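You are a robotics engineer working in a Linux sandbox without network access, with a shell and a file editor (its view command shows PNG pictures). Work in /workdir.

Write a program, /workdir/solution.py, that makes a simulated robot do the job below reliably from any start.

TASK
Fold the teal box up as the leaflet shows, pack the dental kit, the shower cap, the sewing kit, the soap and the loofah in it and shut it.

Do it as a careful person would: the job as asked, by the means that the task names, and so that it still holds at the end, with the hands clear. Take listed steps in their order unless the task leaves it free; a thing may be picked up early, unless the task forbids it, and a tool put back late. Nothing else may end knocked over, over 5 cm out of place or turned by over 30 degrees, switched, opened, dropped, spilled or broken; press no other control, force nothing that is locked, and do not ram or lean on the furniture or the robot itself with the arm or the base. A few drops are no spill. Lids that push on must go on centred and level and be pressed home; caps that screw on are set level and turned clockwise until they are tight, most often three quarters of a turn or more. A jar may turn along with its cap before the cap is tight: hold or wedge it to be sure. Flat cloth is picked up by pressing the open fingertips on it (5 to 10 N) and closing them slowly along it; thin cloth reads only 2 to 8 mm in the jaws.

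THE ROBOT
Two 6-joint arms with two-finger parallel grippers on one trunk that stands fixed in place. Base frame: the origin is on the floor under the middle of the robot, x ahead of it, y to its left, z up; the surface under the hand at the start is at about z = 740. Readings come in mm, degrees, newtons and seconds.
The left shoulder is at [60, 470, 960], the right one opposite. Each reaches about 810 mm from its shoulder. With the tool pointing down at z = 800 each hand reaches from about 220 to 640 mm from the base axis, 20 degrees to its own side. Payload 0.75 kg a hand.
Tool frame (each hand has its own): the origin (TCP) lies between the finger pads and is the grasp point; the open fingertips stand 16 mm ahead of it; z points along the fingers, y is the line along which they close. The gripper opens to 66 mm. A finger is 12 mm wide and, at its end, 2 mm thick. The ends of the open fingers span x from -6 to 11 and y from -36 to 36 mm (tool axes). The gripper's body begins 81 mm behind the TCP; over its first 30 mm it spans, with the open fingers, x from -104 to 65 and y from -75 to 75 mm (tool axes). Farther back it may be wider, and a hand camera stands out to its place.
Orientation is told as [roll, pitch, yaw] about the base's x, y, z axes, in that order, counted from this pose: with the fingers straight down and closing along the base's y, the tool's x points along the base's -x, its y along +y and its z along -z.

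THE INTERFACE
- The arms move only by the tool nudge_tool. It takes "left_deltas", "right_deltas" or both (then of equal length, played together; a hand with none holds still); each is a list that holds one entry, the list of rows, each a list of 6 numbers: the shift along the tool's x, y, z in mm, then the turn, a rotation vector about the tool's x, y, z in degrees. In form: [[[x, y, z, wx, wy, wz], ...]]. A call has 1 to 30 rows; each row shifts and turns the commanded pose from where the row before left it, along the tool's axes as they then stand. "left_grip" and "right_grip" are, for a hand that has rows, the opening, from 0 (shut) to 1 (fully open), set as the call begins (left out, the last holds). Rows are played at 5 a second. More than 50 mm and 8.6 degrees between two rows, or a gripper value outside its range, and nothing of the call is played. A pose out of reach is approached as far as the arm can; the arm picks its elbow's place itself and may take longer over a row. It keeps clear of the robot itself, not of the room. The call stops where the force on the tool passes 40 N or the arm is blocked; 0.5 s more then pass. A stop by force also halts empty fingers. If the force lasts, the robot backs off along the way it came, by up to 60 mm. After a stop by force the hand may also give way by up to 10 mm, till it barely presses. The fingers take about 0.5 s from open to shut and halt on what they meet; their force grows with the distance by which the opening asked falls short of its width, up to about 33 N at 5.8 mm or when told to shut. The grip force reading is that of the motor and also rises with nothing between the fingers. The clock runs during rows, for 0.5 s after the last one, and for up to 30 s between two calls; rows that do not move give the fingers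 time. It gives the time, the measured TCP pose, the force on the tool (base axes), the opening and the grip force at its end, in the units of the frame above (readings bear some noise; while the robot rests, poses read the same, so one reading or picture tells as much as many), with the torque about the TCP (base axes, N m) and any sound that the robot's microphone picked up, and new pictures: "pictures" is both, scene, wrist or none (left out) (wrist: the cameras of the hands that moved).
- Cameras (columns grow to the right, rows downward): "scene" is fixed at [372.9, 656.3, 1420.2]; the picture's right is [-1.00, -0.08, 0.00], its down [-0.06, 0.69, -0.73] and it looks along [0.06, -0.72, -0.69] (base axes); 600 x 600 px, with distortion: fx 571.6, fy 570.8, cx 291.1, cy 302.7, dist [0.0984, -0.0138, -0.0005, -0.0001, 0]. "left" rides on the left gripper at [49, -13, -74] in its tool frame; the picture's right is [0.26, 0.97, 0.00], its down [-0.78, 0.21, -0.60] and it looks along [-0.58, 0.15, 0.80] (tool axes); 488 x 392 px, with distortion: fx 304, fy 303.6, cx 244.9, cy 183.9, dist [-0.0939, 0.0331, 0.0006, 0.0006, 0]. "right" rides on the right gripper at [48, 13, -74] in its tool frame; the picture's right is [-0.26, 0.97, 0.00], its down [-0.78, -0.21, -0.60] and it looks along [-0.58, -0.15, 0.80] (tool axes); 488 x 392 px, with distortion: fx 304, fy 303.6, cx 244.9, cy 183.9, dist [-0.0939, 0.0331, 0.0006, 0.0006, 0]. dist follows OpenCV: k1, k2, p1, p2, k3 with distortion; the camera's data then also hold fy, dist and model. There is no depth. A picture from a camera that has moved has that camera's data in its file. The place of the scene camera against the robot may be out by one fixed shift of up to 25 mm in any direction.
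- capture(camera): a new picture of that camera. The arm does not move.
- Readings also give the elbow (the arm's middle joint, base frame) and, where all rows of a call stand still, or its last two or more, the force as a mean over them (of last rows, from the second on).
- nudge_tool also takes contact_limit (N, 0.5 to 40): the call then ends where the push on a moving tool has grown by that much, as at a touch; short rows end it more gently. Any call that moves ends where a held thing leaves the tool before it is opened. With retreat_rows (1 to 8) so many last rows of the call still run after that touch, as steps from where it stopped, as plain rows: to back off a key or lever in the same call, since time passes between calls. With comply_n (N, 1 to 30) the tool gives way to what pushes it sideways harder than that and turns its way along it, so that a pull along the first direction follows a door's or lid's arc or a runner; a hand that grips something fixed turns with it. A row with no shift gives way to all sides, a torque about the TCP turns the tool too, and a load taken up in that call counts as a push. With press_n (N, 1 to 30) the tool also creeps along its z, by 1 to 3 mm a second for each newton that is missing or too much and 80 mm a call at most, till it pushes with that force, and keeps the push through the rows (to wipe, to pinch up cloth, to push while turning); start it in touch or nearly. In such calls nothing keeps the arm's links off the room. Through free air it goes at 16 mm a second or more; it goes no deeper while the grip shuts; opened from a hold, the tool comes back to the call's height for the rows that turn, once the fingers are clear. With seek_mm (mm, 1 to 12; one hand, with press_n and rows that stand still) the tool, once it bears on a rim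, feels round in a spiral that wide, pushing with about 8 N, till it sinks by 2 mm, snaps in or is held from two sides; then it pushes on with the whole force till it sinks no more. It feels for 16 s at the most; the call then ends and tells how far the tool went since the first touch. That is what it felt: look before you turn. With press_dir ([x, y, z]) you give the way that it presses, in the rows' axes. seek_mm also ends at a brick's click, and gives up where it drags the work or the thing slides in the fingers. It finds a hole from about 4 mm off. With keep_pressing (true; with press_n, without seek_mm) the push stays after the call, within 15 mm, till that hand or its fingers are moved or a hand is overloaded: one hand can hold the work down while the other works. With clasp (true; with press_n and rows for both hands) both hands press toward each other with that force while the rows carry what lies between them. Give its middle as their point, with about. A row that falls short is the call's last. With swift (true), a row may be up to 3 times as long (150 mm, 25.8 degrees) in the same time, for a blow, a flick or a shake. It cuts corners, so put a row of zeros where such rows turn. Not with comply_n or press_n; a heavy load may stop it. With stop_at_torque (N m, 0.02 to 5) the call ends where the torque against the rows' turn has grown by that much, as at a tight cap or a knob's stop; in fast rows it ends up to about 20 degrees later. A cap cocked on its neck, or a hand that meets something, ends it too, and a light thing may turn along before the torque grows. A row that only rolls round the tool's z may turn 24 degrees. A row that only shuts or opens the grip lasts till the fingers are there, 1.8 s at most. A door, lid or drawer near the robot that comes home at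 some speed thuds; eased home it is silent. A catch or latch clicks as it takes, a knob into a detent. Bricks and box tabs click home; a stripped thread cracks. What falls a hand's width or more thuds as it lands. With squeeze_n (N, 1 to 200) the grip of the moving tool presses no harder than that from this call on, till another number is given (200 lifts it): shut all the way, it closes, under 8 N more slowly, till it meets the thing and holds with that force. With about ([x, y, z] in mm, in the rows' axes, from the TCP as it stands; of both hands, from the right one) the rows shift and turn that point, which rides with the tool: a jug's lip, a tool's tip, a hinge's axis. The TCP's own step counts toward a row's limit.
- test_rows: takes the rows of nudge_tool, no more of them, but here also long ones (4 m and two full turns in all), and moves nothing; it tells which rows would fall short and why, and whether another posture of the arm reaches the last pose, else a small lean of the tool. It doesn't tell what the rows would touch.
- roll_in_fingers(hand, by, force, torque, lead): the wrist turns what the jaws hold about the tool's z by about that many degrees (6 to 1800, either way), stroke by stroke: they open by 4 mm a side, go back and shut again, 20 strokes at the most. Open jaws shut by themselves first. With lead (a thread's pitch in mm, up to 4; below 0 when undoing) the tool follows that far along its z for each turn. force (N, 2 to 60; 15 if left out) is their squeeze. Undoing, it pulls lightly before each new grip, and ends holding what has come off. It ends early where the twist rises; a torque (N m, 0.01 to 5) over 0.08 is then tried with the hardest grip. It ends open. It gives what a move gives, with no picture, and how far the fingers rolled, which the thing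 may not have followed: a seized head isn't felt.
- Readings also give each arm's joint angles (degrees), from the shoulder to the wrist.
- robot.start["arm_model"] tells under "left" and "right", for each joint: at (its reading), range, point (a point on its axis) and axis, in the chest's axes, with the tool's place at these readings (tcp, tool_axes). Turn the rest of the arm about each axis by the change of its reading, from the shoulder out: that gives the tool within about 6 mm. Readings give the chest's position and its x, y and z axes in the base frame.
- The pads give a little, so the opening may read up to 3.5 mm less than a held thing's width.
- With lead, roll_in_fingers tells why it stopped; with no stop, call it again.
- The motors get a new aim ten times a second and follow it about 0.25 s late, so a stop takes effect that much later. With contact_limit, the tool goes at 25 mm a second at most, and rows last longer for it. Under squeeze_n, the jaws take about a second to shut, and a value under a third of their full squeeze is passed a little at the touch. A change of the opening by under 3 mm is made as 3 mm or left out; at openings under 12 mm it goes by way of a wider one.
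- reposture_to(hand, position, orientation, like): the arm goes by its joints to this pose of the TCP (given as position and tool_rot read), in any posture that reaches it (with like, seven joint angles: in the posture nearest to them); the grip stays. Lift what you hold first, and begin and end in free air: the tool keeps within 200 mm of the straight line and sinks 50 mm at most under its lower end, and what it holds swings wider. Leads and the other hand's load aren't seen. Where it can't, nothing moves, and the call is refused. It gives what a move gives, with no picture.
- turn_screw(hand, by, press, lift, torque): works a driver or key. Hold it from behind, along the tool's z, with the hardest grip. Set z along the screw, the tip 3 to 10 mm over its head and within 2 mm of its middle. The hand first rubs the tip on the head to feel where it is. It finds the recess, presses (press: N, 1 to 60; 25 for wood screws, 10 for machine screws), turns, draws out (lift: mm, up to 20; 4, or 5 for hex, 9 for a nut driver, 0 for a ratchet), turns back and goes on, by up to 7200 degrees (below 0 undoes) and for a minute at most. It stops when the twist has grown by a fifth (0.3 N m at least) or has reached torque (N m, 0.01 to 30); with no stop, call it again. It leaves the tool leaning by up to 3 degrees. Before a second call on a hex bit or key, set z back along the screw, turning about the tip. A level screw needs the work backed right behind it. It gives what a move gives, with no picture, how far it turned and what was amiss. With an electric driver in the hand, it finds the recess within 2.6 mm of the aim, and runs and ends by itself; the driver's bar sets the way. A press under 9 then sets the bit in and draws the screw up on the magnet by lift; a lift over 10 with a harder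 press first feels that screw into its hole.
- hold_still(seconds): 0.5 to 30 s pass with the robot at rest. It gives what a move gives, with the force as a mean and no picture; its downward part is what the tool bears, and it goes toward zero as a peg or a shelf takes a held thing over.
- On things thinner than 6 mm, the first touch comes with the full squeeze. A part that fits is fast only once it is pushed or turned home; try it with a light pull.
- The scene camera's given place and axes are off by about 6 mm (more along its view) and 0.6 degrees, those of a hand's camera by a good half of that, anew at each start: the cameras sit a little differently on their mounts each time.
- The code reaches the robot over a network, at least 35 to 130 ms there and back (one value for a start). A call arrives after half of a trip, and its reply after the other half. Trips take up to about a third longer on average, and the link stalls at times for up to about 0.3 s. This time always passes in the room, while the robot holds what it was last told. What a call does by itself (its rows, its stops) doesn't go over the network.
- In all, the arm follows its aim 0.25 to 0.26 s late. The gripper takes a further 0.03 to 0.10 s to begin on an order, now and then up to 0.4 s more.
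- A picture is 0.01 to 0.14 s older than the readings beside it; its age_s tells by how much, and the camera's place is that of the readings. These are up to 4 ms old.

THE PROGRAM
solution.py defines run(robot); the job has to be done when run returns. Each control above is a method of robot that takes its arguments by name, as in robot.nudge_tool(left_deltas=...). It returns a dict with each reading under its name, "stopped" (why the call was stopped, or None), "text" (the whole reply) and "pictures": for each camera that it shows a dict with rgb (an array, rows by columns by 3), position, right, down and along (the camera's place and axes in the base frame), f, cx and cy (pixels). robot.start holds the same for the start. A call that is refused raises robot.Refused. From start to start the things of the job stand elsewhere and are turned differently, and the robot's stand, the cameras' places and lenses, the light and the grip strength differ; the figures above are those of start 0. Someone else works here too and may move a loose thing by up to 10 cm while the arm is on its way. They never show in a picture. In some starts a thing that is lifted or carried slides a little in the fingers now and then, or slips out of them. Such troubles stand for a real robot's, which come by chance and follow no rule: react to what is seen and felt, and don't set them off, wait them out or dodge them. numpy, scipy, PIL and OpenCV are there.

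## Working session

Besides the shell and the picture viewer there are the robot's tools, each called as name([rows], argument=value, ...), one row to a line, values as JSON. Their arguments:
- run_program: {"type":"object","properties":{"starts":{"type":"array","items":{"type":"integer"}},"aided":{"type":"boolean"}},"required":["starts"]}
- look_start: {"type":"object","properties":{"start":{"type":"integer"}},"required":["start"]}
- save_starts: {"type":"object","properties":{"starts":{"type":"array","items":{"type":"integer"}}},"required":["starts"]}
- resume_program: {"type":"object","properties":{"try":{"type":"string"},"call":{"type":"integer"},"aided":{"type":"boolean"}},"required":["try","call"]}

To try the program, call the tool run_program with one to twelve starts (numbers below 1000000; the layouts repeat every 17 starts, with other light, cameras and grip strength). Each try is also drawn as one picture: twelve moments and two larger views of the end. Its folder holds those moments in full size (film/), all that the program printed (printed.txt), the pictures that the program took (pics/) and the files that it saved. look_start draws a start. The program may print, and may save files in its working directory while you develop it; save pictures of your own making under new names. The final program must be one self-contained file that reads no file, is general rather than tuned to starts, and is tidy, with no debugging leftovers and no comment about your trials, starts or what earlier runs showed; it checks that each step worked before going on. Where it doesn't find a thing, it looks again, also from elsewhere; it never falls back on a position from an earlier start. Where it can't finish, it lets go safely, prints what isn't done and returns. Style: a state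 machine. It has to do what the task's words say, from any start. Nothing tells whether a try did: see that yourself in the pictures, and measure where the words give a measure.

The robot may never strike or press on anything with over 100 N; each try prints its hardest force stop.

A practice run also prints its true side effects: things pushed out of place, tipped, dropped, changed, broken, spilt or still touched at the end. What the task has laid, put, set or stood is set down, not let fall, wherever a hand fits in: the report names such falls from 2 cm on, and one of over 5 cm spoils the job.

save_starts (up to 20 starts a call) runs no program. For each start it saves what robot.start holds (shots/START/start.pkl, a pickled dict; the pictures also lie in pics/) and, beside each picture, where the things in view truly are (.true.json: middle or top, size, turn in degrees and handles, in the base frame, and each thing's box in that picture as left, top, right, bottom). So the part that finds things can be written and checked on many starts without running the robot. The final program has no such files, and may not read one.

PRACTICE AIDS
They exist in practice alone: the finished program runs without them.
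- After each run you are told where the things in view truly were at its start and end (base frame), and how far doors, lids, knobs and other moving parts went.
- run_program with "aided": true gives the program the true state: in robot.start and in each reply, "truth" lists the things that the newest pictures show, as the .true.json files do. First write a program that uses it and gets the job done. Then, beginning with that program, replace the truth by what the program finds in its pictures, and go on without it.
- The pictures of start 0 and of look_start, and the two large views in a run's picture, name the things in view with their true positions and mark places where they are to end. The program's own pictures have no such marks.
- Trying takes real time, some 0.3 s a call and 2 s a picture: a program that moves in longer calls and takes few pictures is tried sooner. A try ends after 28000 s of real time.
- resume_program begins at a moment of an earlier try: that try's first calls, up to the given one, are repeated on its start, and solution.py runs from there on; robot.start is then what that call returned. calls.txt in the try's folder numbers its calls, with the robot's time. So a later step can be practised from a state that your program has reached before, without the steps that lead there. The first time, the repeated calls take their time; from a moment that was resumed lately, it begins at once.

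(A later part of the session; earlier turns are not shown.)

```bash
cd /workdir && cat src/p8_job.py
```

```text
# ------------------------------------------------------------------ the job

CARD_SQUEEZE, ITEM_SQUEEZE = 200, 10
GRIPPED = {'pinched': 8, 'gripped': 14}
SWERVES = sorted(range(-45, 46, 5), key=abs)
TRIES = 5


class Job:
    """A state machine: each state does one thing, checks it and returns the next state."""

    def __init__(self, robot):
        self.hands, self.sight = Hands(robot), Sight()
        self.room = self.box = self.board = self.board_home = None
        self.items, self.done, self.tries = {}, set(), {}
        self.step = self.plan = None
        self.state = self.survey

    def run(self):
        while self.state:
            try:
                self.state = self.state()
            except Failed as trouble:
                self.state = self.recover(trouble)

    def attempt(self, what, most=TRIES):
        self.tries[what] = self.tries.get(what, 0) + 1
        if self.tries[what] > most:
            raise Hopeless(what + ' keeps failing')

    # -------------------------------------------------------------- knowing what is where

    def item_blocks(self, but=None):
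        return [block for name, item in self.items.items() if name != but for block in item.shape.blocks(item.state)]

    def blocks(self, but=None):
        """All that a travelling hand has to keep clear of."""
        return self.room.leaflet + BOARD.blocks(self.board) + BOX.blocks(self.box) + self.item_blocks(but)

    def furnish(self, leaflet):
        """Takes the table to be at least as large as the patch on which the things stand."""
        feet = apply(stand(leaflet), np.c_[span(210, -96, 96), np.zeros(4)])
        self.room = Room(np.r_[BOX.rim_points(BOX.frames(self.box)), BOARD.rim_points(BOARD.frames(self.board)), feet])
        self.room.leaflet = leaflet_blocks(stand(leaflet), 10)
        self.refresh_room()

    def refresh_room(self):
        loose = [block for item in self.items.values() if item.state[2] < TABLE + 1 for block in item.shape.blocks(item.state)]
        self.room.board = [(stand(self.board) @ shift(z=15), np.array([90., 120, 15]))] + loose

    def floor_at(self, point):
        """The height of what a thing at this point lies on."""
        for shape, state in ((BOARD, self.board), (BOX, self.box)):
            if (abs(apply(inv(stand(state)), point)[:2]) < shape.outlines[0].max(0)).all():
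                return TABLE + shape.thick
        return TABLE

    def tour(self, target, blocks, been, distances=(330, 420)):
        """Pictures of a point from hand poses unlike those in been."""
        goals = {}
        for h in HANDS[::-1]:
            poses = self.hands.outlooks(h, target, distances)
            poses = poses[self.hands.room(h, poses, blocks, goals.get(OTHER[h])) > 35]
            if len(poses):
                q = ik(h, poses) * [1, 1, 1, 1, 1, .5]
                novelty = np.min([norm(q - p) for p in been[h]], 0) if been.setdefault(h, []) else 0
                k = np.argmax(novelty - 2 * self.hands.effort(h, poses))
                goals[h] = poses[k]
                been[h].append(q[k])
            else:
                goals[h] = self.hands.rest(h, blocks)
        self.hands.travel(goals, blocks, dict.fromkeys(goals, OPEN))
        return self.hands.capture(*goals)

    def bends(self, state):
        return bends(state, TRAY * ('tabs' in self.done))

    def watch_box(self, views, rivals=()):
        """Follows the box into these views; rivals are other shapes that it may have taken."""
        def likeliest(*places):
            states = [np.r_[place[:4], form[4:]] for form in (self.box, *rivals) for place in places]
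            return states[np.argmax(self.sight.agreement(BOX, views, states) + 15 * (np.arange(len(states)) < len(places)))]

        state = likeliest(self.box)
        for _ in range(1 + bool(rivals)):
            state = likeliest(self.sight.follow(BOX, views, state, 130, 30, self.bends(state))[0], state)
        moved = self.box
        self.box = self.sight.fit(BOX, views, state, BOX.modes(x=3, y=3, yaw=1) + self.bends(state), (12, 8, 5, 3, 3))[0]
        return norm((self.box - moved)[[0, 1, 3]] * [1, 1, 3])

    def look_at_box(self, point=(0, 0, 0), rivals=()):
        """Looks at a point in the frame of the box with all cameras; gives the views."""
        lids = [BOX.blocks(np.r_[self.box[:4], form[4:]], set(BOX.names) - {'lid', 'flap'}) for form in rivals if form[BOX.index('lid')] > 5]
        views = self.tour(apply(stand(self.box), point), sum(lids, self.blocks()), {}) + self.hands.capture('scene')
        self.watch_box(views, rivals)
        return views

    def watch_item(self, name, views, radius):
        """Follows an item into these views; tells whether it was seen."""
        shape, state = self.items[name]
        for radius in (radius, 10):
            state, _, points = self.sight.follow(shape, views, state, radius, 90)
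            state[2] = self.floor_at(state[:3])
        if points >= 14:
            self.items[name] = Item(shape, state)
        return points >= 14

    def watch_board(self, views, radius):
        state, _, points = self.sight.follow(BOARD, views, self.board, radius, 30)
        carried = stand(state) @ inv(stand(self.board))
        for name, (shape, s) in self.items.items():
            if s[2] > TABLE + 7:
                self.items[name] = Item(shape, np.r_[apply(carried, s[:3]), s[3] + state[3] - self.board[3], 0])
        self.board = state
        self.refresh_room()
        return points >= 25

    # -------------------------------------------------------------- states

    def survey(self):
        """Finds leaflet, blank, board and items, and calibrates arms and cameras on the blank's outline."""
        self.attempt('the survey', 3)
        hands, sight = self.hands, self.sight
        views = hands.capture(*HANDS, 'scene') if self.tries['the survey'] > 1 else hands.views
        leaflet = sight.find_leaflet(views, np.array([650, 50, TABLE, -90]), 560, 90)[0]
        box = sight.find(BOX, views, BOX.state(x=380, y=50), 330, 180, 22)[0]
        blocks = leaflet_blocks(stand(leaflet), 40) + [(shift(z=TABLE), np.array([2000, 2000, 50]))]
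        been = {}
        for y in (0, -200, 50, -330, -100):
            views = views + self.tour(apply(stand(box), (0, y, 0)), blocks, been, (260, 340, 420))
        views = [v for v in views if v.camera != 'scene'] + hands.capture('scene')
        box = sight.find(BOX, views, box, 130, 30, 14)[0]
        box, _, points = sight.fit(BOX, views, box, BOX.modes(x=30, y=30, yaw=5), (40, 30, 20, 14, 10, 7, 5, 3, 3), True)
        if points < 300:
            raise Failed('the blank is not clearly seen')
        for h, arm in hands.arm.items():
            arm.offsets = sight.errors[h][6:]
            arm.aim, arm.last = arm.pose(), arm.q
        leaflet = sight.find_leaflet(views, leaflet, 45, 10)[0]
        self.box, self.board = box, sight.find(BOARD, views, BOARD.state(x=450, y=-50), 450, 90, 18)[0]
        views += self.tour(self.board[:3], blocks, been)
        self.board = sight.follow(BOARD, views, self.board, 40, 20)[0]
        self.items = {name: Item(shape, shape.state(self.board, z=TABLE + BOARD.thick)) for name, shape in ITEMS.items()}
        unseen = [name for name in ITEMS if not self.watch_item(name, views, 220)]
        if unseen:
            raise Failed('not found: ' + ', '.join(unseen))
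        self.furnish(leaflet)
        return self.choose

    def choose(self):
        """Decides what comes next."""
        stages = [[name for name in stage if name not in self.done] for stage in STAGES]
        self.queue = [stage for stage in stages if stage] + [['shut']]
        if len(self.queue) > 1:
            return self.prepare
        if self.box[4]:
            return self.move_box
        if self.board_home is not None:
            return self.put_board_back
        if any(name not in self.done for name in ITEMS):
            return self.pack
        return self.finish if 'shut' in self.done else self.prepare

    def prepare(self):
        """Looks for a fold of the present stage that can be made where the box lies."""
        for name in self.queue[0]:
            self.step = Step(name, self.box)
            self.plan = abs(self.step.before[4] - self.box[4]) < 15 and self.room.suits(self.step, stand(self.box))
            if self.plan:
                return self.fold
        return self.move_box

    def move_box(self):
        """Takes the box to a place where the next folds can be made, or where it can be packed and shut."""
        self.attempt('moving the box for ' + self.queue[0][0], 7)
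        steps, state = [], self.box
        for name in sum(self.queue, [])[:4]:
            steps.append(Step(name, state))
            state = steps[-1].after
        tilt = steps[0].before[4]
        steps = list(itertools.takewhile(lambda step: bool(step.before[4]) == bool(tilt), steps))
        walled = bool(wall_grips(self.box))
        chart = Chart(self.room, BOX.state(self.box, tilt=max(tilt, self.box[4])), walled)
        unpacked = [name for name in ITEMS if name not in self.done and steps[0].name == 'shut']
        if unpacked and self.board_home is not None:
            self.room.board += BOARD.blocks(self.board_home)
        goals = self.room.prospects(steps, chart, lambda places: 25 * sum((self.ease(name, places) for name in unpacked), np.zeros(len(places))))
        self.refresh_room()
        for way in map(chart.way, goals[:25]):
            if walled:
                legs = self.room.legs(tipping(self.box, way[0][4])[:-1] + way + tipping(way[-1], tilt)[1:])
            else:
                spots = apply(stand(self.box), grid(range(-60, 61, 30), range(-60, 61, 30), [3]))
                leg = self.room.slide(spots, (np.array(way) - way[0])[:, :3], self.room.board, True)
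                legs = leg and len(way) > 1 and [(*leg, way[-1])]
            for hand, path, state in legs or []:
                self.pinch_along(hand, path) if walled else self.slide_along(hand, path, 14, 5)
                self.box = state
                self.look_at_box((0, 130 * bool(state[4]), 0), [BOX.state(state, tilt=t) for t in (0, state[BOX.index('back')])])
            if legs:
                return self.choose
        if self.board_home is None and steps[0].name != 'shut':
            return self.make_room
        raise Hopeless('no place for the fold ' + steps[0].name)

    def make_room(self):
        """Pushes the board away from the box, in a way that can be undone."""
        self.watch_board(self.tour(self.board[:3], self.blocks(), {}), 120)
        away = self.board[:2] - self.box[:2]
        for distance, turn in itertools.product((120, 100, 80, 60, 40), SWERVES):
            heading = atand(away[1], away[0]) + turn
            there = shift(distance * cosd(heading), distance * sind(heading))
            goal = np.r_[apply(there, self.board[:3]), self.board[3:]]
            if (self.room.shove(self.board, heading, distance, self.item_blocks() + BOX.blocks(self.box))
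                    and self.room.shove(goal, heading + 180, distance, [(there @ M, half) for M, half in self.item_blocks()])):
                self.board_home = self.board.copy()
                self.push_board(goal[:2], 20)
                return self.choose
        raise Hopeless('no room can be made')

    def put_board_back(self):
        self.watch_board(self.tour(self.board[:3], self.blocks(), {}), 120)
        self.push_board(self.board_home[:2], 15)
        if norm(self.board[:2] - self.board_home[:2]) > 40:
            print('The board is not back in its place.')
        self.board_home = None
        return self.choose

    def push_board(self, goal, tolerance):
        """Pushes the board as near to a goal as it can be brought."""
        for _ in range(4):
            x, y = goal - self.board[:2]
            blocks = self.item_blocks() + BOX.blocks(self.box)
            ways = (self.room.shove(self.board, atand(y, x) + turn, np.hypot(x, y) * cosd(turn), blocks) for turn in SWERVES)
            way = np.hypot(x, y) > tolerance and next(filter(None, ways), None)
            if not way:
                return
            self.slide_along(*way, 3, 3)
            self.watch_board(self.tour(np.r_[goal, TABLE], self.blocks(), {}), 140)

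    def fold(self):
        """Makes the planned fold, with the other hand holding the box down."""
        step, plan, hands = self.step, self.plan, self.hands
        self.attempt('getting to ' + step.name, 3 * TRIES)
        worker, holder = plan.hand, OTHER[plan.hand]
        goals = {worker: stand(self.box) @ poses_of(plan.stroke)[0]}
        if step.press:
            goals[holder] = stand(self.box) @ shift(z=30) @ plan.hold
        self.approach(goals, {worker: plan.stroke.moves[0].grip, holder: 0}, stand(self.box) @ poses_of(plan.stroke))
        if self.watch_box(hands.capture(*goals, 'scene')) > 12:
            return self.prepare
        self.attempt('the fold ' + step.name)
        if step.press:
            hands.go(holder, stand(self.box) @ shift(z=8) @ plan.hold, stand(self.box) @ plan.hold, mm=8)
            hands.stay(holder, 3, load=(0, 0, -step.press, *MID))
        place = stand(self.sight.fit(BOX, hands.capture(worker), self.box, BOX.modes(x=2, y=2, yaw=.6) + self.bends(self.box), (10, 6, 4, 3))[0])
        after = step.after
        try:
            reached = self.perform(worker, plan.stroke, place, step.press)
            if reached:
                after = BOX.state(after, **{step.name: at_rest(reached)})
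        except Failed as trouble:
            print(step.name + ':', trouble)
            self.withdraw(worker)
            after = step.before
        if step.press:
            self.let_go(holder)
        self.box = np.r_[self.box[:4], after[4:]]
        self.look_at_box(plan.stroke.frame[:3, 3], [step.after, step.before] + step.failures)
        if step.achieved(self.box) and (step.name != 'tabs' or hands.clicks or self.tries['the fold tabs'] > 2):
            self.done.add(step.name)
            if step.name == 'tabs':
                self.box = BOX.state(self.box, **dict.fromkeys(TRAY, 90))
        elif step.name == 'tabs':
            self.done.discard('inner')
        return self.choose

    def pack(self):
        """Takes an item to the box, or to a place from which that can be done; the one with the least choice goes first."""
        names = sorted((name for name in ITEMS if name not in self.done), key=lambda name: self.ease(name, stand(self.box)[None])[0] or 9)
        name = next(filter(self.find_transfer, names), None)
        if not name:
            return self.move_box
        self.attempt('packing the ' + name, 8)
        self.seek(name)
        way = self.find_transfer(name)
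        if way and self.pick(name, way):
            self.put(name, way)
            self.seek(name)
            if in_box(self.items[name], self.box):
                self.done.add(name)
        return self.choose

    def ease(self, name, places):
        """For each place of the box, the share of its slots to which an item can be taken directly."""
        home = np.eye(4) if self.board_home is None else stand(self.board_home) @ inv(stand(self.board))
        shape, state = self.items[name]
        return slot_share(self.room, shape, home @ stand(state), [(home @ M, half) for M, half in self.item_blocks(name)],
                          BOX.state(unplaced(self.box), tilt=0), places)

    def find_transfer(self, name):
        item, others = self.items[name], self.item_blocks(name)
        return transfer(self.room, item, BOX.blocks(self.box, ['base']) + others, *berths(item, self.box, others), self.stopovers(name))

    def pick(self, name, way):
        """Lifts an item; tells whether it was still where it had been seen."""
        hands, hand, arm = self.hands, way.hand, self.hands.arm[way.hand]
        shape, state = self.items[name]
        wide = min(OPEN, way.width + PICK_PLAY)
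        self.approach({hand: shift(z=60) @ stand(state) @ way.grip}, {hand: wide}, (way.goal @ way.grip)[None])
        if not self.watch_item(name, hands.capture(hand), 120) or norm((self.items[name].state - state)[[0, 1, 3]]) > 10:
            return False
        pose = stand(self.items[name].state) @ way.grip
        hands.go(hand, shift(z=28) @ pose, mm=9)
        arm.trim()
        hands.go(hand, pose, mm=8)
        if arm.error()[2] > 6:
            raise Failed('a finger stands on the ' + name)
        hands.stay(hand, 6, grip=0, squeeze_n=ITEM_SQUEEZE)
        if abs(arm.width - way.width + 2) > 7:
            raise Failed('the ' + name + ' is not between the jaws')
        arm.opening = way.width
        points = apply(inv(way.grip), outline_points(shape)[::2])
        hands.cargo[hand] = np.c_[points, np.full(len(points), 10)]
        hands.go(hand, shift(z=45) @ pose, mm=12)
        return True

    def put(self, name, way):
        """Carries the held item to its goal and sets it down."""
        hands, hand = self.hands, way.hand
        pose = way.goal @ way.grip
        hands.travel({hand: shift(z=70) @ pose}, self.blocks(name))
        hands.go(hand, shift(z=28) @ pose, mm=9)
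        hands.arm[hand].trim()
        hands.go(hand, shift(z=-1) @ pose, mm=6)
        self.items[name] = Item(self.items[name].shape, np.r_[way.goal[:3, 3], atand(way.goal[1, 0], way.goal[0, 0]), 0])
        hands.stay(hand, 3, grip=way.width + PUT_PLAY)
        hands.cargo[hand] = np.zeros((0, 4))
        hands.go(hand, shift(z=20) @ pose, shift(z=75) @ pose, mm=15)

    def seek(self, name):
        """Looks for an item where it was last, then from other places and ever farther round."""
        been = {}
        for radius in (120, 200, 400, 600):
            last = self.items[name].state[:3]
            target = last if radius < 300 else (last + self.box[:3]) / 2
            views = self.tour(target, self.blocks(), been) + self.hands.capture('scene')
            self.watch_box(views)
            if self.watch_item(name, views, radius):
                return self.refresh_room()
        raise Hopeless('the ' + name + ' is not to be seen')

    def stopovers(self, name):
        """Free places for an item on the table and on the board."""
        outline = outline_points(self.items[name].shape)
        table = places_of(grid(range(240, 600, 35), range(-400, 500, 35), range(0, 180, 30)))
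        table = table[(gap((apply(table, outline), 0), self.blocks(name) + [DECK]) > 25) & (self.room.inside(apply(table, outline)).min(1) > 5)]
        board = places_of(grid(range(-60, 61, 20), range(-90, 91, 30), range(0, 180, 30)))
        board = stand(self.board) @ shift(z=BOARD.thick - TABLE) @ board[(abs(apply(board, outline)[..., :2]) < BOARD.size[:2] / 2 + 8).all((1, 2))]
        return np.r_[table, board[gap((apply(board, outline), 0), self.item_blocks(name) + BOX.blocks(self.box)) > 12]]

    def finish(self):
        self.hands.travel({h: self.hands.rest(h, self.blocks()) for h in HANDS}, self.blocks())
        print('The box is folded, packed and shut.')

    def recover(self, trouble):
        """Gets the hands clear after a failure, and looks again."""
        print('Trouble:', trouble)
        self.tries['recovering'] = self.tries.get('recovering', 0) + 1
        for hand in sorted(HANDS, key=lambda h: -self.hands.arm[h].pose()[2, 3]):
            self.withdraw(hand)
        if isinstance(trouble, Hopeless) or self.tries['recovering'] > 20:
            print('Not done:', ', '.join(name for name in sum(STAGES, []) + list(ITEMS) + ['shut'] if name not in self.done))
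            return None
        return self.review if self.room else self.survey

    def review(self):
        self.look_at_box()
        return self.choose

    # -------------------------------------------------------------- handiwork

    def approach(self, goals, grips, work):
        """Takes hands to their goals; a hand without one gets out of the way of the other's work."""
        for hand, other in OTHER.items():
            if other not in goals:
                poses = np.r_[work, [goals[hand]]]
                if apart(arm_balls(hand, poses), arm_balls(other, self.hands.arm[other].aim)).min() < 90:
                    goals = {**goals, other: self.hands.rest(other, self.blocks())}
        self.hands.travel(goals, self.blocks(), {h: grips[h] for h in grips if h in goals})

    def perform(self, hand, stroke, place, press):
        """Plays a stroke while the other hand presses and pushes back; gives the angle that it gauged."""
        hands, other = self.hands, OTHER[hand]
        arm, frame, flip = hands.arm[hand], place @ stroke.frame, rot('z', stroke.flip)
        hold, goal, bias, reached = hands.arm[other].aim, arm.aim, arm.bias.copy(), None
        share, clicks = .45 if slippery(hold) else .8, hands.clicks
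        for m in stroke.moves:
            force, point = frame[:3, :3] @ m.force, apply(flip, m.point)
            goals = [frame @ M @ flip for M in m.poses] or [goal]
            goal = goals[-1]
            for _ in range(3):
                if press:
                    press = max(press - max(hands.arm[other].force - 29, 0), 4)
                path = [arm.aim]
                for M in goals:
                    path += line(path[-1], M, m.mm, 8 if m.mm > 20 else 4, m.rows)
                paths, loads = {hand: path[1:]}, {hand: (*force, *point)}
                if press:
                    paths[other], loads[other] = [hold] * len(paths[hand]), (*-share * force[:2], -press, *MID)
                try:
                    hands.move(paths, loads, {hand: m.grip}, squeeze_n=CARD_SQUEEZE if m.grip == 0 else None)
                    if m.duty != 'click' or hands.clicks > clicks:
                        break
                except Blocked as stop:
                    if 'left the tool' in str(stop) or other + ' hand' in str(stop):
                        goals, press = [goal], press and press - 4 * ('force' in str(stop))
                    elif m.force[2] < -8:
                        break
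                    else:
                        raise
            u, _, w = apply(inv(frame) @ arm.pose(), point)
            off = (apply(arm.pose(), point) - apply(goal, point)) @ frame[:3, :3]
            if m.duty == 'feel':
                if abs(off[2]) > 6:
                    raise Failed('the table is not where it should be')
                frame = frame @ shift(z=off[2])
            elif m.duty == 'aim':
                arm.trim()
                bias = arm.bias.copy()
            elif m.duty == 'edge' and off[0] < -4:
                raise Failed('the finger has missed the edge')
            elif m.duty in ('squeeze', 'sunk') and (off[0] > 12 or hands.arm[other].error()[2] < -8):
                raise Failed('the box has slipped from under the fingers')
            elif m.duty == 'squeeze':
                arm.trim()
            elif m.duty == 'sunk' and off[2] > 8:
                raise Failed('the flap stands on the wall')
            elif m.duty == 'stay low':
                arm.bias[2] -= max(0, off[2] - .5)
            elif m.duty == 'rise':
                arm.bias = bias
            elif m.duty in GRIPPED and not .8 < arm.width < GRIPPED[m.duty]:
                raise Failed('the card is not between the jaws')
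            elif m.duty == 'gauge':
                reached = atand(w - 1.5, u) % 360 + 2
            elif m.duty == 'release':
                self.let_go(other)
                press = 0
        return reached

    def let_go(self, hand):
        """Lifts a hand that presses on something."""
        arm = self.hands.arm[hand]
        if apply(arm.aim, MID)[2] < TABLE + WALL_TOP + 15:
            self.hands.stay(hand, 2, load=NO_LOAD)
            back = shift(z=-45 * (apply(arm.aim, MID)[2] > TABLE + WALL_TOP - 15))
            self.hands.go(hand, shift(z=8) @ arm.aim, shift(z=8) @ arm.aim @ back, shift(z=65) @ arm.aim @ back, mm=20, least=0)

    def withdraw(self, hand):
        """Opens a hand a little and lifts it clear, whatever it was doing."""
        arm = self.hands.arm[hand]
        try:
            self.hands.go(hand, arm.pose(), least=3, load=NO_LOAD, grip=min(OPEN, arm.width + 14))
            self.hands.cargo[hand] = np.zeros((0, 4))
            rise = np.clip(TABLE + 130 - arm.aim[2, 3], 20, 110)
            ways = grid((0, -.4, .4), (0, -.4, .4), (1, .6))[:, None] * np.linspace(0, rise, 6)[1:, None]
            paths = shift(*np.moveaxis(ways, -1, 0)) @ arm.aim
            room = self.hands.room(hand, paths, [], self.hands.arm[OTHER[hand]].pose(), 0).min(1)
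            self.hands.go(hand, paths[np.argmax(np.minimum(room, 4)), -1], mm=15)
            self.hands.settle(hand)
        except Blocked as stop:
            print('The', hand, 'hand is held up:', stop)

    def pinch_along(self, hand, path):
        """Pinches a wall of the box at the first pose, takes it along the others and lets go."""
        hands = self.hands
        self.approach({hand: path[0] @ shift(z=-55)}, {hand: 36}, path)
        before = stand(self.box)
        if self.watch_box(hands.capture(hand, 'scene')) > 12:
            raise Failed('the box has moved')
        hands.go(hand, stand(self.box) @ inv(before) @ path[0], mm=12)
        hands.stay(hand, 3, grip=0, squeeze_n=CARD_SQUEEZE)
        if not .8 < hands.arm[hand].width < 12:
            raise Failed('the wall is not between the jaws')
        hands.go(hand, *shift(z=2) @ path[1:], path[-1], mm=20, deg=5)
        hands.stay(hand, 2, grip=30)
        hands.go(hand, path[-1] @ shift(z=-60))

    def slide_along(self, hand, path, press, push):
        """Sets the shut fingers down at the first pose, and takes them along the others with these forces."""
        hands, arm = self.hands, self.hands.arm[hand]
        way = (path[-1] - path[0])[:3, 3] / norm((path[-1] - path[0])[:3, 3])
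        self.approach({hand: shift(z=55) @ path[0]}, {hand: 0}, path)
        hands.go(hand, shift(z=30) @ path[0], mm=9)
        arm.trim()
        hands.go(hand, path[0], mm=7)
        hands.stay(hand, 3, load=(0, 0, -press, *MID))
        if arm.error()[2] > 5:
            raise Failed('the fingers stand on something')
        hands.go(hand, path[1], mm=6, load=(*push * way[:2], -press, *MID))
        hands.go(hand, *path[1:], mm=10)
        arm.bias = np.zeros(3)
        hands.go(hand, arm.pose(), least=3, load=(0, 0, -press, *MID))
        self.let_go(hand)


def run(robot):
    Job(robot).run()
```

```bash
cd /workdir && cat src/p1_geometry.py src/p2_shapes.py
```

```text
"""Folds the teal mailer box, packs the five sundries into it and shuts it.

Lengths are in mm, angles in degrees, forces in N. Poses are 4x4 matrices.
"""
import contextlib
import itertools
from collections import namedtuple

import cv2
import numpy as np
from scipy.ndimage import map_coordinates
from scipy.sparse import csgraph, csr_matrix
from scipy.spatial import cKDTree
from scipy.spatial.transform import Rotation

TABLE = 740.0
HANDS = ('left', 'right')
OTHER = {'left': 'right', 'right': 'left'}


class Failed(Exception):
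    """A step did not work out."""


class Hopeless(Failed):
    """Trying again would not help."""


class Blocked(Failed):
    """A move was stopped or fell short."""


# ------------------------------------------------------------------ geometry

inv = np.linalg.inv


def sind(a):
    return np.sin(np.radians(a))


def cosd(a):
    return np.cos(np.radians(a))


def atand(y, x):
    return np.degrees(np.arctan2(y, x))


def wrap(a):
    return (a + 180) % 360 - 180


def norm(v):
    return np.sqrt(np.einsum('...i,...i', v, v))


def grid(*axes):
    return np.stack(np.meshgrid(*axes, indexing='ij'), -1).reshape(-1, len(axes)).astype(float)


def rot(axis, deg):
    """A turn, or an array of them, about 'x', 'y' or 'z'."""
    i, j = {'x': (1, 2), 'y': (2, 0), 'z': (0, 1)}[axis]
    M = np.zeros(np.shape(deg) + (4, 4)) + np.eye(4)
    M[..., i, i] = M[..., j, j] = cosd(deg)
    M[..., j, i] = sind(deg)
    M[..., i, j] = -M[..., j, i]
    return M


def shift(x=0., y=0., z=0.):
    """A shift, or an array of them."""
    M = np.zeros(np.broadcast(x, y, z).shape + (4, 4)) + np.eye(4)
    M[..., 0, 3], M[..., 1, 3], M[..., 2, 3] = x, y, z
    return M


def rigid(position, axes):
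    M = shift(*position)
    M[:3, :3] = axes
    return M


def twist(v):
    """The pose made of a shift and a rotation vector."""
    return rigid(v[:3], Rotation.from_rotvec(v[3:6], degrees=True).as_matrix())


def untwist(M):
    return np.r_[M[:3, 3], Rotation.from_matrix(M[:3, :3]).as_rotvec(degrees=True)]


def apply(M, points):
    """Points taken through a pose, or through each of an array of poses."""
    return np.asarray(points, float) @ np.swapaxes(M[..., :3, :3], -1, -2) + (M[..., None, :3, 3] if M.ndim > 2 else M[:3, 3])


def line(A, B, mm=25., deg=6., least=1):
    """Poses from A (left out) to B in equal steps."""
    d = untwist(inv(A) @ B)
    n = max(least, int(np.ceil(max(norm(d[:3]) / mm, norm(d[3:]) / deg) - 1e-9)))
    return [A @ twist(d * (i + 1) / n) for i in range(n)]


def gap(balls, blocks):
    """The least distance between balls (centres, radii) and blocks (pose, half sizes)."""
    centres, radii = balls
    least = np.full(centres.shape[:-2], 99.)
    for pose, half in blocks:
        d = abs((centres - pose[:3, 3]) @ pose[:3, :3]) - half
        deepest = np.maximum(np.maximum(d[..., 0], d[..., 1]), d[..., 2])
        least = np.minimum(least, (np.where(deepest < 0, deepest, norm(np.maximum(d, 0))) - radii).min(-1))
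    return least


# ------------------------------------------------------------------ the arms

SHOULDER = {'left': np.array([60., 470, 960]), 'right': np.array([60., -470, 960])}
UPPER_ARM, FOREARM, HAND, ELBOW_SET = 305.9, 300.0, 199.7, 11.3
TIP, OPEN = 16.0, 66.0
DOWN = np.diag([-1., 1., -1., 1.])
DECK = (shift(-328, 0, 336), np.array([500., 1000, 500]))
COLUMN = (shift(z=500), np.array([80., 80, 500]))
PEDESTALS = [(shift(*at[:2], 900), np.array([110., 110, 250])) for at in SHOULDER.values()]
TABLE_TOP = (shift(z=TABLE - 500), np.array([2000., 2000, 500]))


def mirrored(balls, middle):
    return np.r_[balls, np.multiply(balls, [1, -1, 1, 1]), middle].astype(float)


# Balls (x, y, z, radius in the tool frame) over the hull that the robot keeps clear of itself.
HULL = mirrored([[0, 35, 3, 11], [15, 55, -13, 0], [24, 56, -45, 5], [-25, 55, -39, 3], [27, 69, -77, 0], [-17, 69, -74, 5],
                 [-3, 73, -91, 8], [0, 28, -90, 8], [0, 42, -35, 12], [54, 21, -84, 6]],
                [[-96, 0, -115, 21], [-60, 0, -125, 14], [-25, 0, -141, 11], [0, 0, -125, 20], [2, 0, -166, 34], [1, 0, -206, 30]])


def hand_balls(opening):
    """Balls over the hand itself at this opening."""
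    w = opening / 2
    return mirrored([[0, w + 2, 7, 7], [0, w + 4, -12, 11], [0, w + 8, -35, 17], [0, w + 12, -58, 23], [0, 60, -90, 17],
                     [0, 28, -92, 18], [46, 13, -88, 19]],
                    [[-86, 0, -120, 28], [-45, 0, -125, 22], [0, 0, -125, 38], [0, 0, -165, 36], [0, 0, -205, 42]])


def placed(balls, M):
    return apply(M, balls[:, :3]), balls[:, 3]


def solve(hand, M):
    """Joint angles, elbow and wrist for tool poses."""
    wrist = M[..., :3, 3] - HAND * M[..., :3, 2]
    w = wrist - SHOULDER[hand]
    head = np.arctan2(w[..., 1], w[..., 0])
    bend = np.arccos(np.clip((norm(w) ** 2 - UPPER_ARM ** 2 - FOREARM ** 2) / (2 * UPPER_ARM * FOREARM), -1, 1))
    up = np.arctan2(norm(w[..., :2]), w[..., 2]) - np.arctan2(FOREARM * np.sin(bend), UPPER_ARM + FOREARM * np.cos(bend))
    c, s = np.cos(head)[..., None], np.sin(head)[..., None]
    elbow = SHOULDER[hand] + UPPER_ARM * np.concatenate([np.sin(up)[..., None] * c, np.sin(up)[..., None] * s, np.cos(up)[..., None]], -1)
    out, Y = c * M[..., 0, :3] + s * M[..., 1, :3], c * M[..., 1, :3] - s * M[..., 0, :3]
    c, s = np.cos(up + bend)[..., None], np.sin(up + bend)[..., None]
    X, Z = c * out - s * M[..., 2, :3], s * out + c * M[..., 2, :3]
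    q = np.stack([head, up, bend, np.arctan2(Y[..., 2], X[..., 2]), np.arccos(np.clip(Z[..., 2], -1, 1)), np.arctan2(Z[..., 1], -Z[..., 0])], -1)
    return np.degrees(q) + [0, -ELBOW_SET, ELBOW_SET, 0, 0, 0], elbow, wrist


def ik(hand, M):
    return solve(hand, M)[0]


def links(hand, q):
    """The frames of waist, elbow, forearm, wrist and tool at these joint angles."""
    q = np.moveaxis(np.asarray(q, float), -1, 0)
    waist = shift(*SHOULDER[hand]) @ rot('z', q[0])
    elbow = waist @ rot('y', q[1] + ELBOW_SET) @ shift(z=UPPER_ARM)
    fore = elbow @ rot('y', q[2] - ELBOW_SET) @ shift(z=FOREARM) @ rot('z', q[3])
    wrist = fore @ rot('y', q[4])
    return waist, elbow, fore, wrist, wrist @ rot('z', q[5]) @ shift(z=HAND)


def fk(hand, q):
    return links(hand, q)[-1]


def arm_balls(hand, M, balls=HULL):
    """Balls over hand, forearm and upper arm."""
    _, elbow, wrist = solve(hand, M)
    t = np.arange(1, 7)[:, None] / 6
    fore = wrist[..., None, :] + t * (elbow - wrist)[..., None, :]
    upper = elbow[..., None, :] + t[:4] * (SHOULDER[hand] - elbow)[..., None, :]
    return np.concatenate([apply(M, balls[:, :3]), fore, upper], -2), np.r_[balls[:, 3], [33] * 5, 48, [38] * 4]


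def reach(hand, M):
    """The room (about mm) left to the ends of the joints and to the robot's deck."""
    q, _, wrist = solve(hand, M)
    span = norm(wrist - SHOULDER[hand])
    joints = np.minimum.reduce([596 - span, span - 170, 3 * (67.5 - q[..., 1]), 3 * (150 - abs(q[..., 3])),
                                3 * (121 - q[..., 4]), 3 * (q[..., 4] - 12), 3 * (167 - abs(q[..., 5]))])
    return np.minimum(joints + 10, gap(placed(HULL, M), [DECK, *PEDESTALS]))


def unbroken(hand, paths):
    """Whether the joints can follow these paths without a jump."""
    return (abs(np.diff(ik(hand, paths), axis=-2)) < 90).all((-1, -2))


def apart(first, second):
    """The room between two sets of balls, less what the robot keeps between its arms."""
    (A, a), (B, b) = first, second
    return (norm(A[..., :, None, :] - B[..., None, :, :]) - a[:, None] - b).min((-1, -2)) - 10
# ------------------------------------------------------------------ the things

class Shape:
    """Convex slabs on hinges. Each part: (parent, hinge point and heading, outline when all lie flat).

    A state holds x, y, z, yaw, the tilt about the first hinge, and one angle for each hinged part.
    """

    def __init__(self, paint, thick, parts):
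        self.paint, self.thick, self.names = paint, thick, list(parts)
        self.parents = [self.names.index(p) if p else None for p, _, _ in parts.values()]
        self.hinges = np.array([shift(x, y, thick / 2) @ rot('z', a) for _, (x, y, a), _ in parts.values()])
        self.unhinge = inv(self.hinges)
        self.outlines = [cv2.convexHull(np.float32(o))[:, 0].astype(float) for _, _, o in parts.values()]
        self.sides = np.zeros((len(parts), max(map(len, self.outlines)), 3))
        rim = []
        for k, outline in enumerate(self.outlines):
            for i, (a, b) in enumerate(zip(outline, np.roll(outline, -1, 0))):
                length = norm(b - a)
                out = np.array([b[1] - a[1], a[0] - b[0]]) / length
                self.sides[k, i] = *out, -out @ a
                n = int((length - 4) / min(8, np.ptp(outline, axis=0).max() / 12))
                rim += [[k, *(a + (b - a) * t), z, *out, 0] for t in (np.arange(n) + 1) / (n + 1) for z in (0, thick)]
        rim = np.array(rim)
        self.part, self.rim, self.outward = rim[:, 0].astype(int), rim[:, 1:4], rim[:, 4:]

    def index(self, name):
        """Where a state holds this value or the angle of this part."""
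        return (['x', 'y', 'z', 'yaw', 'tilt'] + self.names[1:]).index(name)

    def state(self, base=None, **values):
        s = np.r_[0, 0, TABLE, np.zeros(len(self.names) + 1)] if base is None else base.copy()
        for name, value in values.items():
            s[self.index(name)] = value
        return s

    def modes(self, **sigmas):
        """Ways in which a state may be off, each by its own amount."""
        return [self.state(0 * self.state(), **{name: sigma}) for name, sigma in sigmas.items()]

    def frames(self, state):
        """For each part, the pose that takes it from the flat pattern to its place."""
        F = self.hinges @ rot('y', -state[4:]) @ self.unhinge
        F[0] = stand(state) @ F[0]
        for k, parent in enumerate(self.parents[1:], 1):
            F[k] = F[parent] @ F[k]
        return F

    def crease(self, state, name):
        """The frame of a part's crease: on the parent's lower face, x across it and out, z up."""
        k = self.names.index(name)
        return self.frames(state)[self.parents[k]] @ self.hinges[k] @ shift(z=-self.thick / 2)

    def blocks(self, state, skip=()):
        return [(F @ shift(*(o.min(0) + o.max(0)) / 2, self.thick / 2), np.r_[np.ptp(o, axis=0), self.thick] / 2)
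                for F, o, name in zip(self.frames(state), self.outlines, self.names) if name not in skip]

    def rim_points(self, frames):
        return np.einsum('nij,nj->ni', frames[self.part, :3, :3], self.rim) + frames[self.part, :3, 3]

    def covers(self, frames, eye, rays):
        """Which of the rays from the eye meet the shape."""
        start = np.einsum('kji,kj->ki', frames[:, :3, :3], eye - frames[:, :3, 3])[:, None]
        way = rays @ frames[:, :3, :3]
        far = (self.thick / 2 - start[..., 2:]) / (way[..., 2:] + 1e-12)
        hit = start + far * way
        hit[..., 2] = 1
        return (((hit @ np.swapaxes(self.sides, 1, 2)).max(-1) <= 0) & (far[..., 0] > 0)).any(0)

    def silhouette(self, frames, eye):
        """The rim points at which the eye sees the paint end: their numbers, and the way out across the line of sight."""
        R, points = frames[self.part, :3, :3], self.rim_points(frames)
        side, face = np.einsum('nij,nj->ni', R, self.outward), R[..., 2] * np.sign(self.rim[:, 2:] - 1e-3)
        sight = points - eye
        n = np.flatnonzero((sight * face).sum(1) <= 0)
        out = across(np.cross(side[n], face[n]), sight[n], side[n])
        free = ~self.covers(frames, eye, sight[n] + 4 * out)
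        return n[free], out[free]


def across(edges, sight, sides):
    """Unit vectors square to edges and to the lines of sight, toward the given sides."""
    out = np.cross(edges, sight)
    return out * (np.sign((out * sides).sum(1)) / (norm(out) + 1e-9))[:, None]


def stand(state):
    """The frame of a thing's footprint."""
    return shift(*state[:3]) @ rot('z', state[3])


def unplaced(state):
    """A state in the frame of its own footprint."""
    return np.r_[np.zeros(4), state[4:]]


def span(x, y0, y1, x1=None):
    """An outline from y0 to y1 that reaches x to both sides (x1 at the far end)."""
    return [(-x, y0), (x, y0), (x1 or x, y1), (-(x1 or x), y1)]


class Cuboid(Shape):
    def __init__(self, paint, length, width, height):
        super().__init__(paint, height, {'body': (None, (0, 0, 0), span(length / 2, -width / 2, width / 2))})
        self.size = np.array([length, width, height], float)

    def silhouette(self, frames, eye):
        """The foot of the sides that the eye sees and, since these may lie in shadow, the whole rim of the top."""
        sight, side = self.rim_points(frames) - eye, self.outward @ frames[0, :3, :3].T
        n = np.flatnonzero((self.rim[:, 2] > 0) | ((sight * side).sum(1) < 0))
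        return n, across(np.cross(side[n], [0, 0, 1]), sight[n], side[n])


def blank():
    """The box's pattern: x to the right, y toward the lid, the origin under the middle of the base."""
    parts = {'base': (None, (0, 86.5, -90), span(101.5, -86.5, 86.5)),
             'front': ('base', (0, -86.5, -90), span(101.5, -86.5, -137.6)),
             'top': ('front', (0, -137.6, -90), span(98.5, -137.6, -144.4)),
             'inner': ('top', (0, -144.4, -90), span(98.5, -144.4, -194.3, 96.5)),
             'back': ('base', (0, 86.5, 90), span(101.5, 86.5, 137.6)),
             'lid': ('back', (0, 137.6, 90), span(97.5, 137.6, 300.7)),
             'flap': ('lid', (0, 300.7, 90), span(92, 300.7, 344, 80))}
    for name, s in (('right', 1), ('left', -1)):
        parts[name] = ('base', (101.5 * s, 0, 90 - 90 * s), [(x * s, y) for x in (101.5, 153) for y in (-83, 83)])
        for end, e in (('front', -1), ('back', 1)):
            outline = ((104.5, 83), (151, 83), (151, 122), (141, 143), (104.5, 143))
            parts[f'{name}_{end}_ear'] = (name, (101.5 * s, 83 * e, 90 * e), [(x * s, y * e) for x, y in outline])
        outline = ((97, 143), (105, 144), (118, 156), (131, 173), (140.3, 190), (140.3, 277), (97, 294.5))
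        parts[f'{name}_wing'] = ('lid', (97 * s, 233, 90 - 90 * s), [(x * s, y) for x, y in outline])
    return Shape(Paint(183, 22, .22, False), 3., parts)


def bends(state, locked):
    """The ways in which the creases of the box in this state may be off."""
    bent = {name: 8 for name in BOX.names[1:]
            if name not in locked and abs(state[BOX.index(name.split('_')[0] if 'ear' in name else name)]) > 5}
    linked = []
    if 20 < state[BOX.index('top')] + state[BOX.index('inner')] < 140:
        linked.append(BOX.modes(top=15, inner=-15))
    if state[4]:
        linked.append(BOX.modes(tilt=bent.pop('back', 8), back=8))
    elif 'back' in bent:
        bent.setdefault('lid', 3)
    return BOX.modes(**bent) + list(map(sum, linked))


# A hue, how far it may be off, the least saturation, and whether it is a small glossy pack's.
Paint = namedtuple('Paint', 'hue slack saturation glossy', defaults=[True])

BOX = blank()
BOARD = Cuboid(None, 180, 240, 8)
ITEMS = {'dental kit': Cuboid(Paint(219, 16, .3), 150, 28, 20),
         'shower cap': Cuboid(Paint(346, 22, .2), 50, 46, 20),
         'sewing kit': Cuboid(Paint(270, 25, .2), 56, 40, 17),
         'soap': Cuboid(Paint(103, 30, .22), 54, 40, 19),
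         'loofah': Cuboid(Paint(30, 14, .55), 56, 38, 22)}

# The leaflet's face, with points on it that lie in its teal drawings and between them.
LEAFLET_FACE = shift(y=-96.5) @ rot('x', 60)
LEAFLET_PAINT = Paint(165, 42, .1, False)
LEAFLET_INK = [(x + d, y) for x, y in ((-101, 48), (101, 30), (101, 62), (-152, 142), (-54, 130), (52, 126), (152, 143),
                                       (-152, 218), (-52, 227), (52, 226), (152, 228)) for d in (-14, 14)]
LEAFLET_PAPER = [(x, y) for x in (-180, -25, 40, 170) for y in (25, 70)] + [(x, y) for x in (-100, 0, 100) for y in (115, 190, 280)]


def leaflet_blocks(pose, slack):
    return [(pose @ LEAFLET_FACE @ shift(y=150), np.array([210., 150, 0]) + slack),
            (pose @ shift(y=55, z=130), np.array([210., 42, 130]) + slack)]
```

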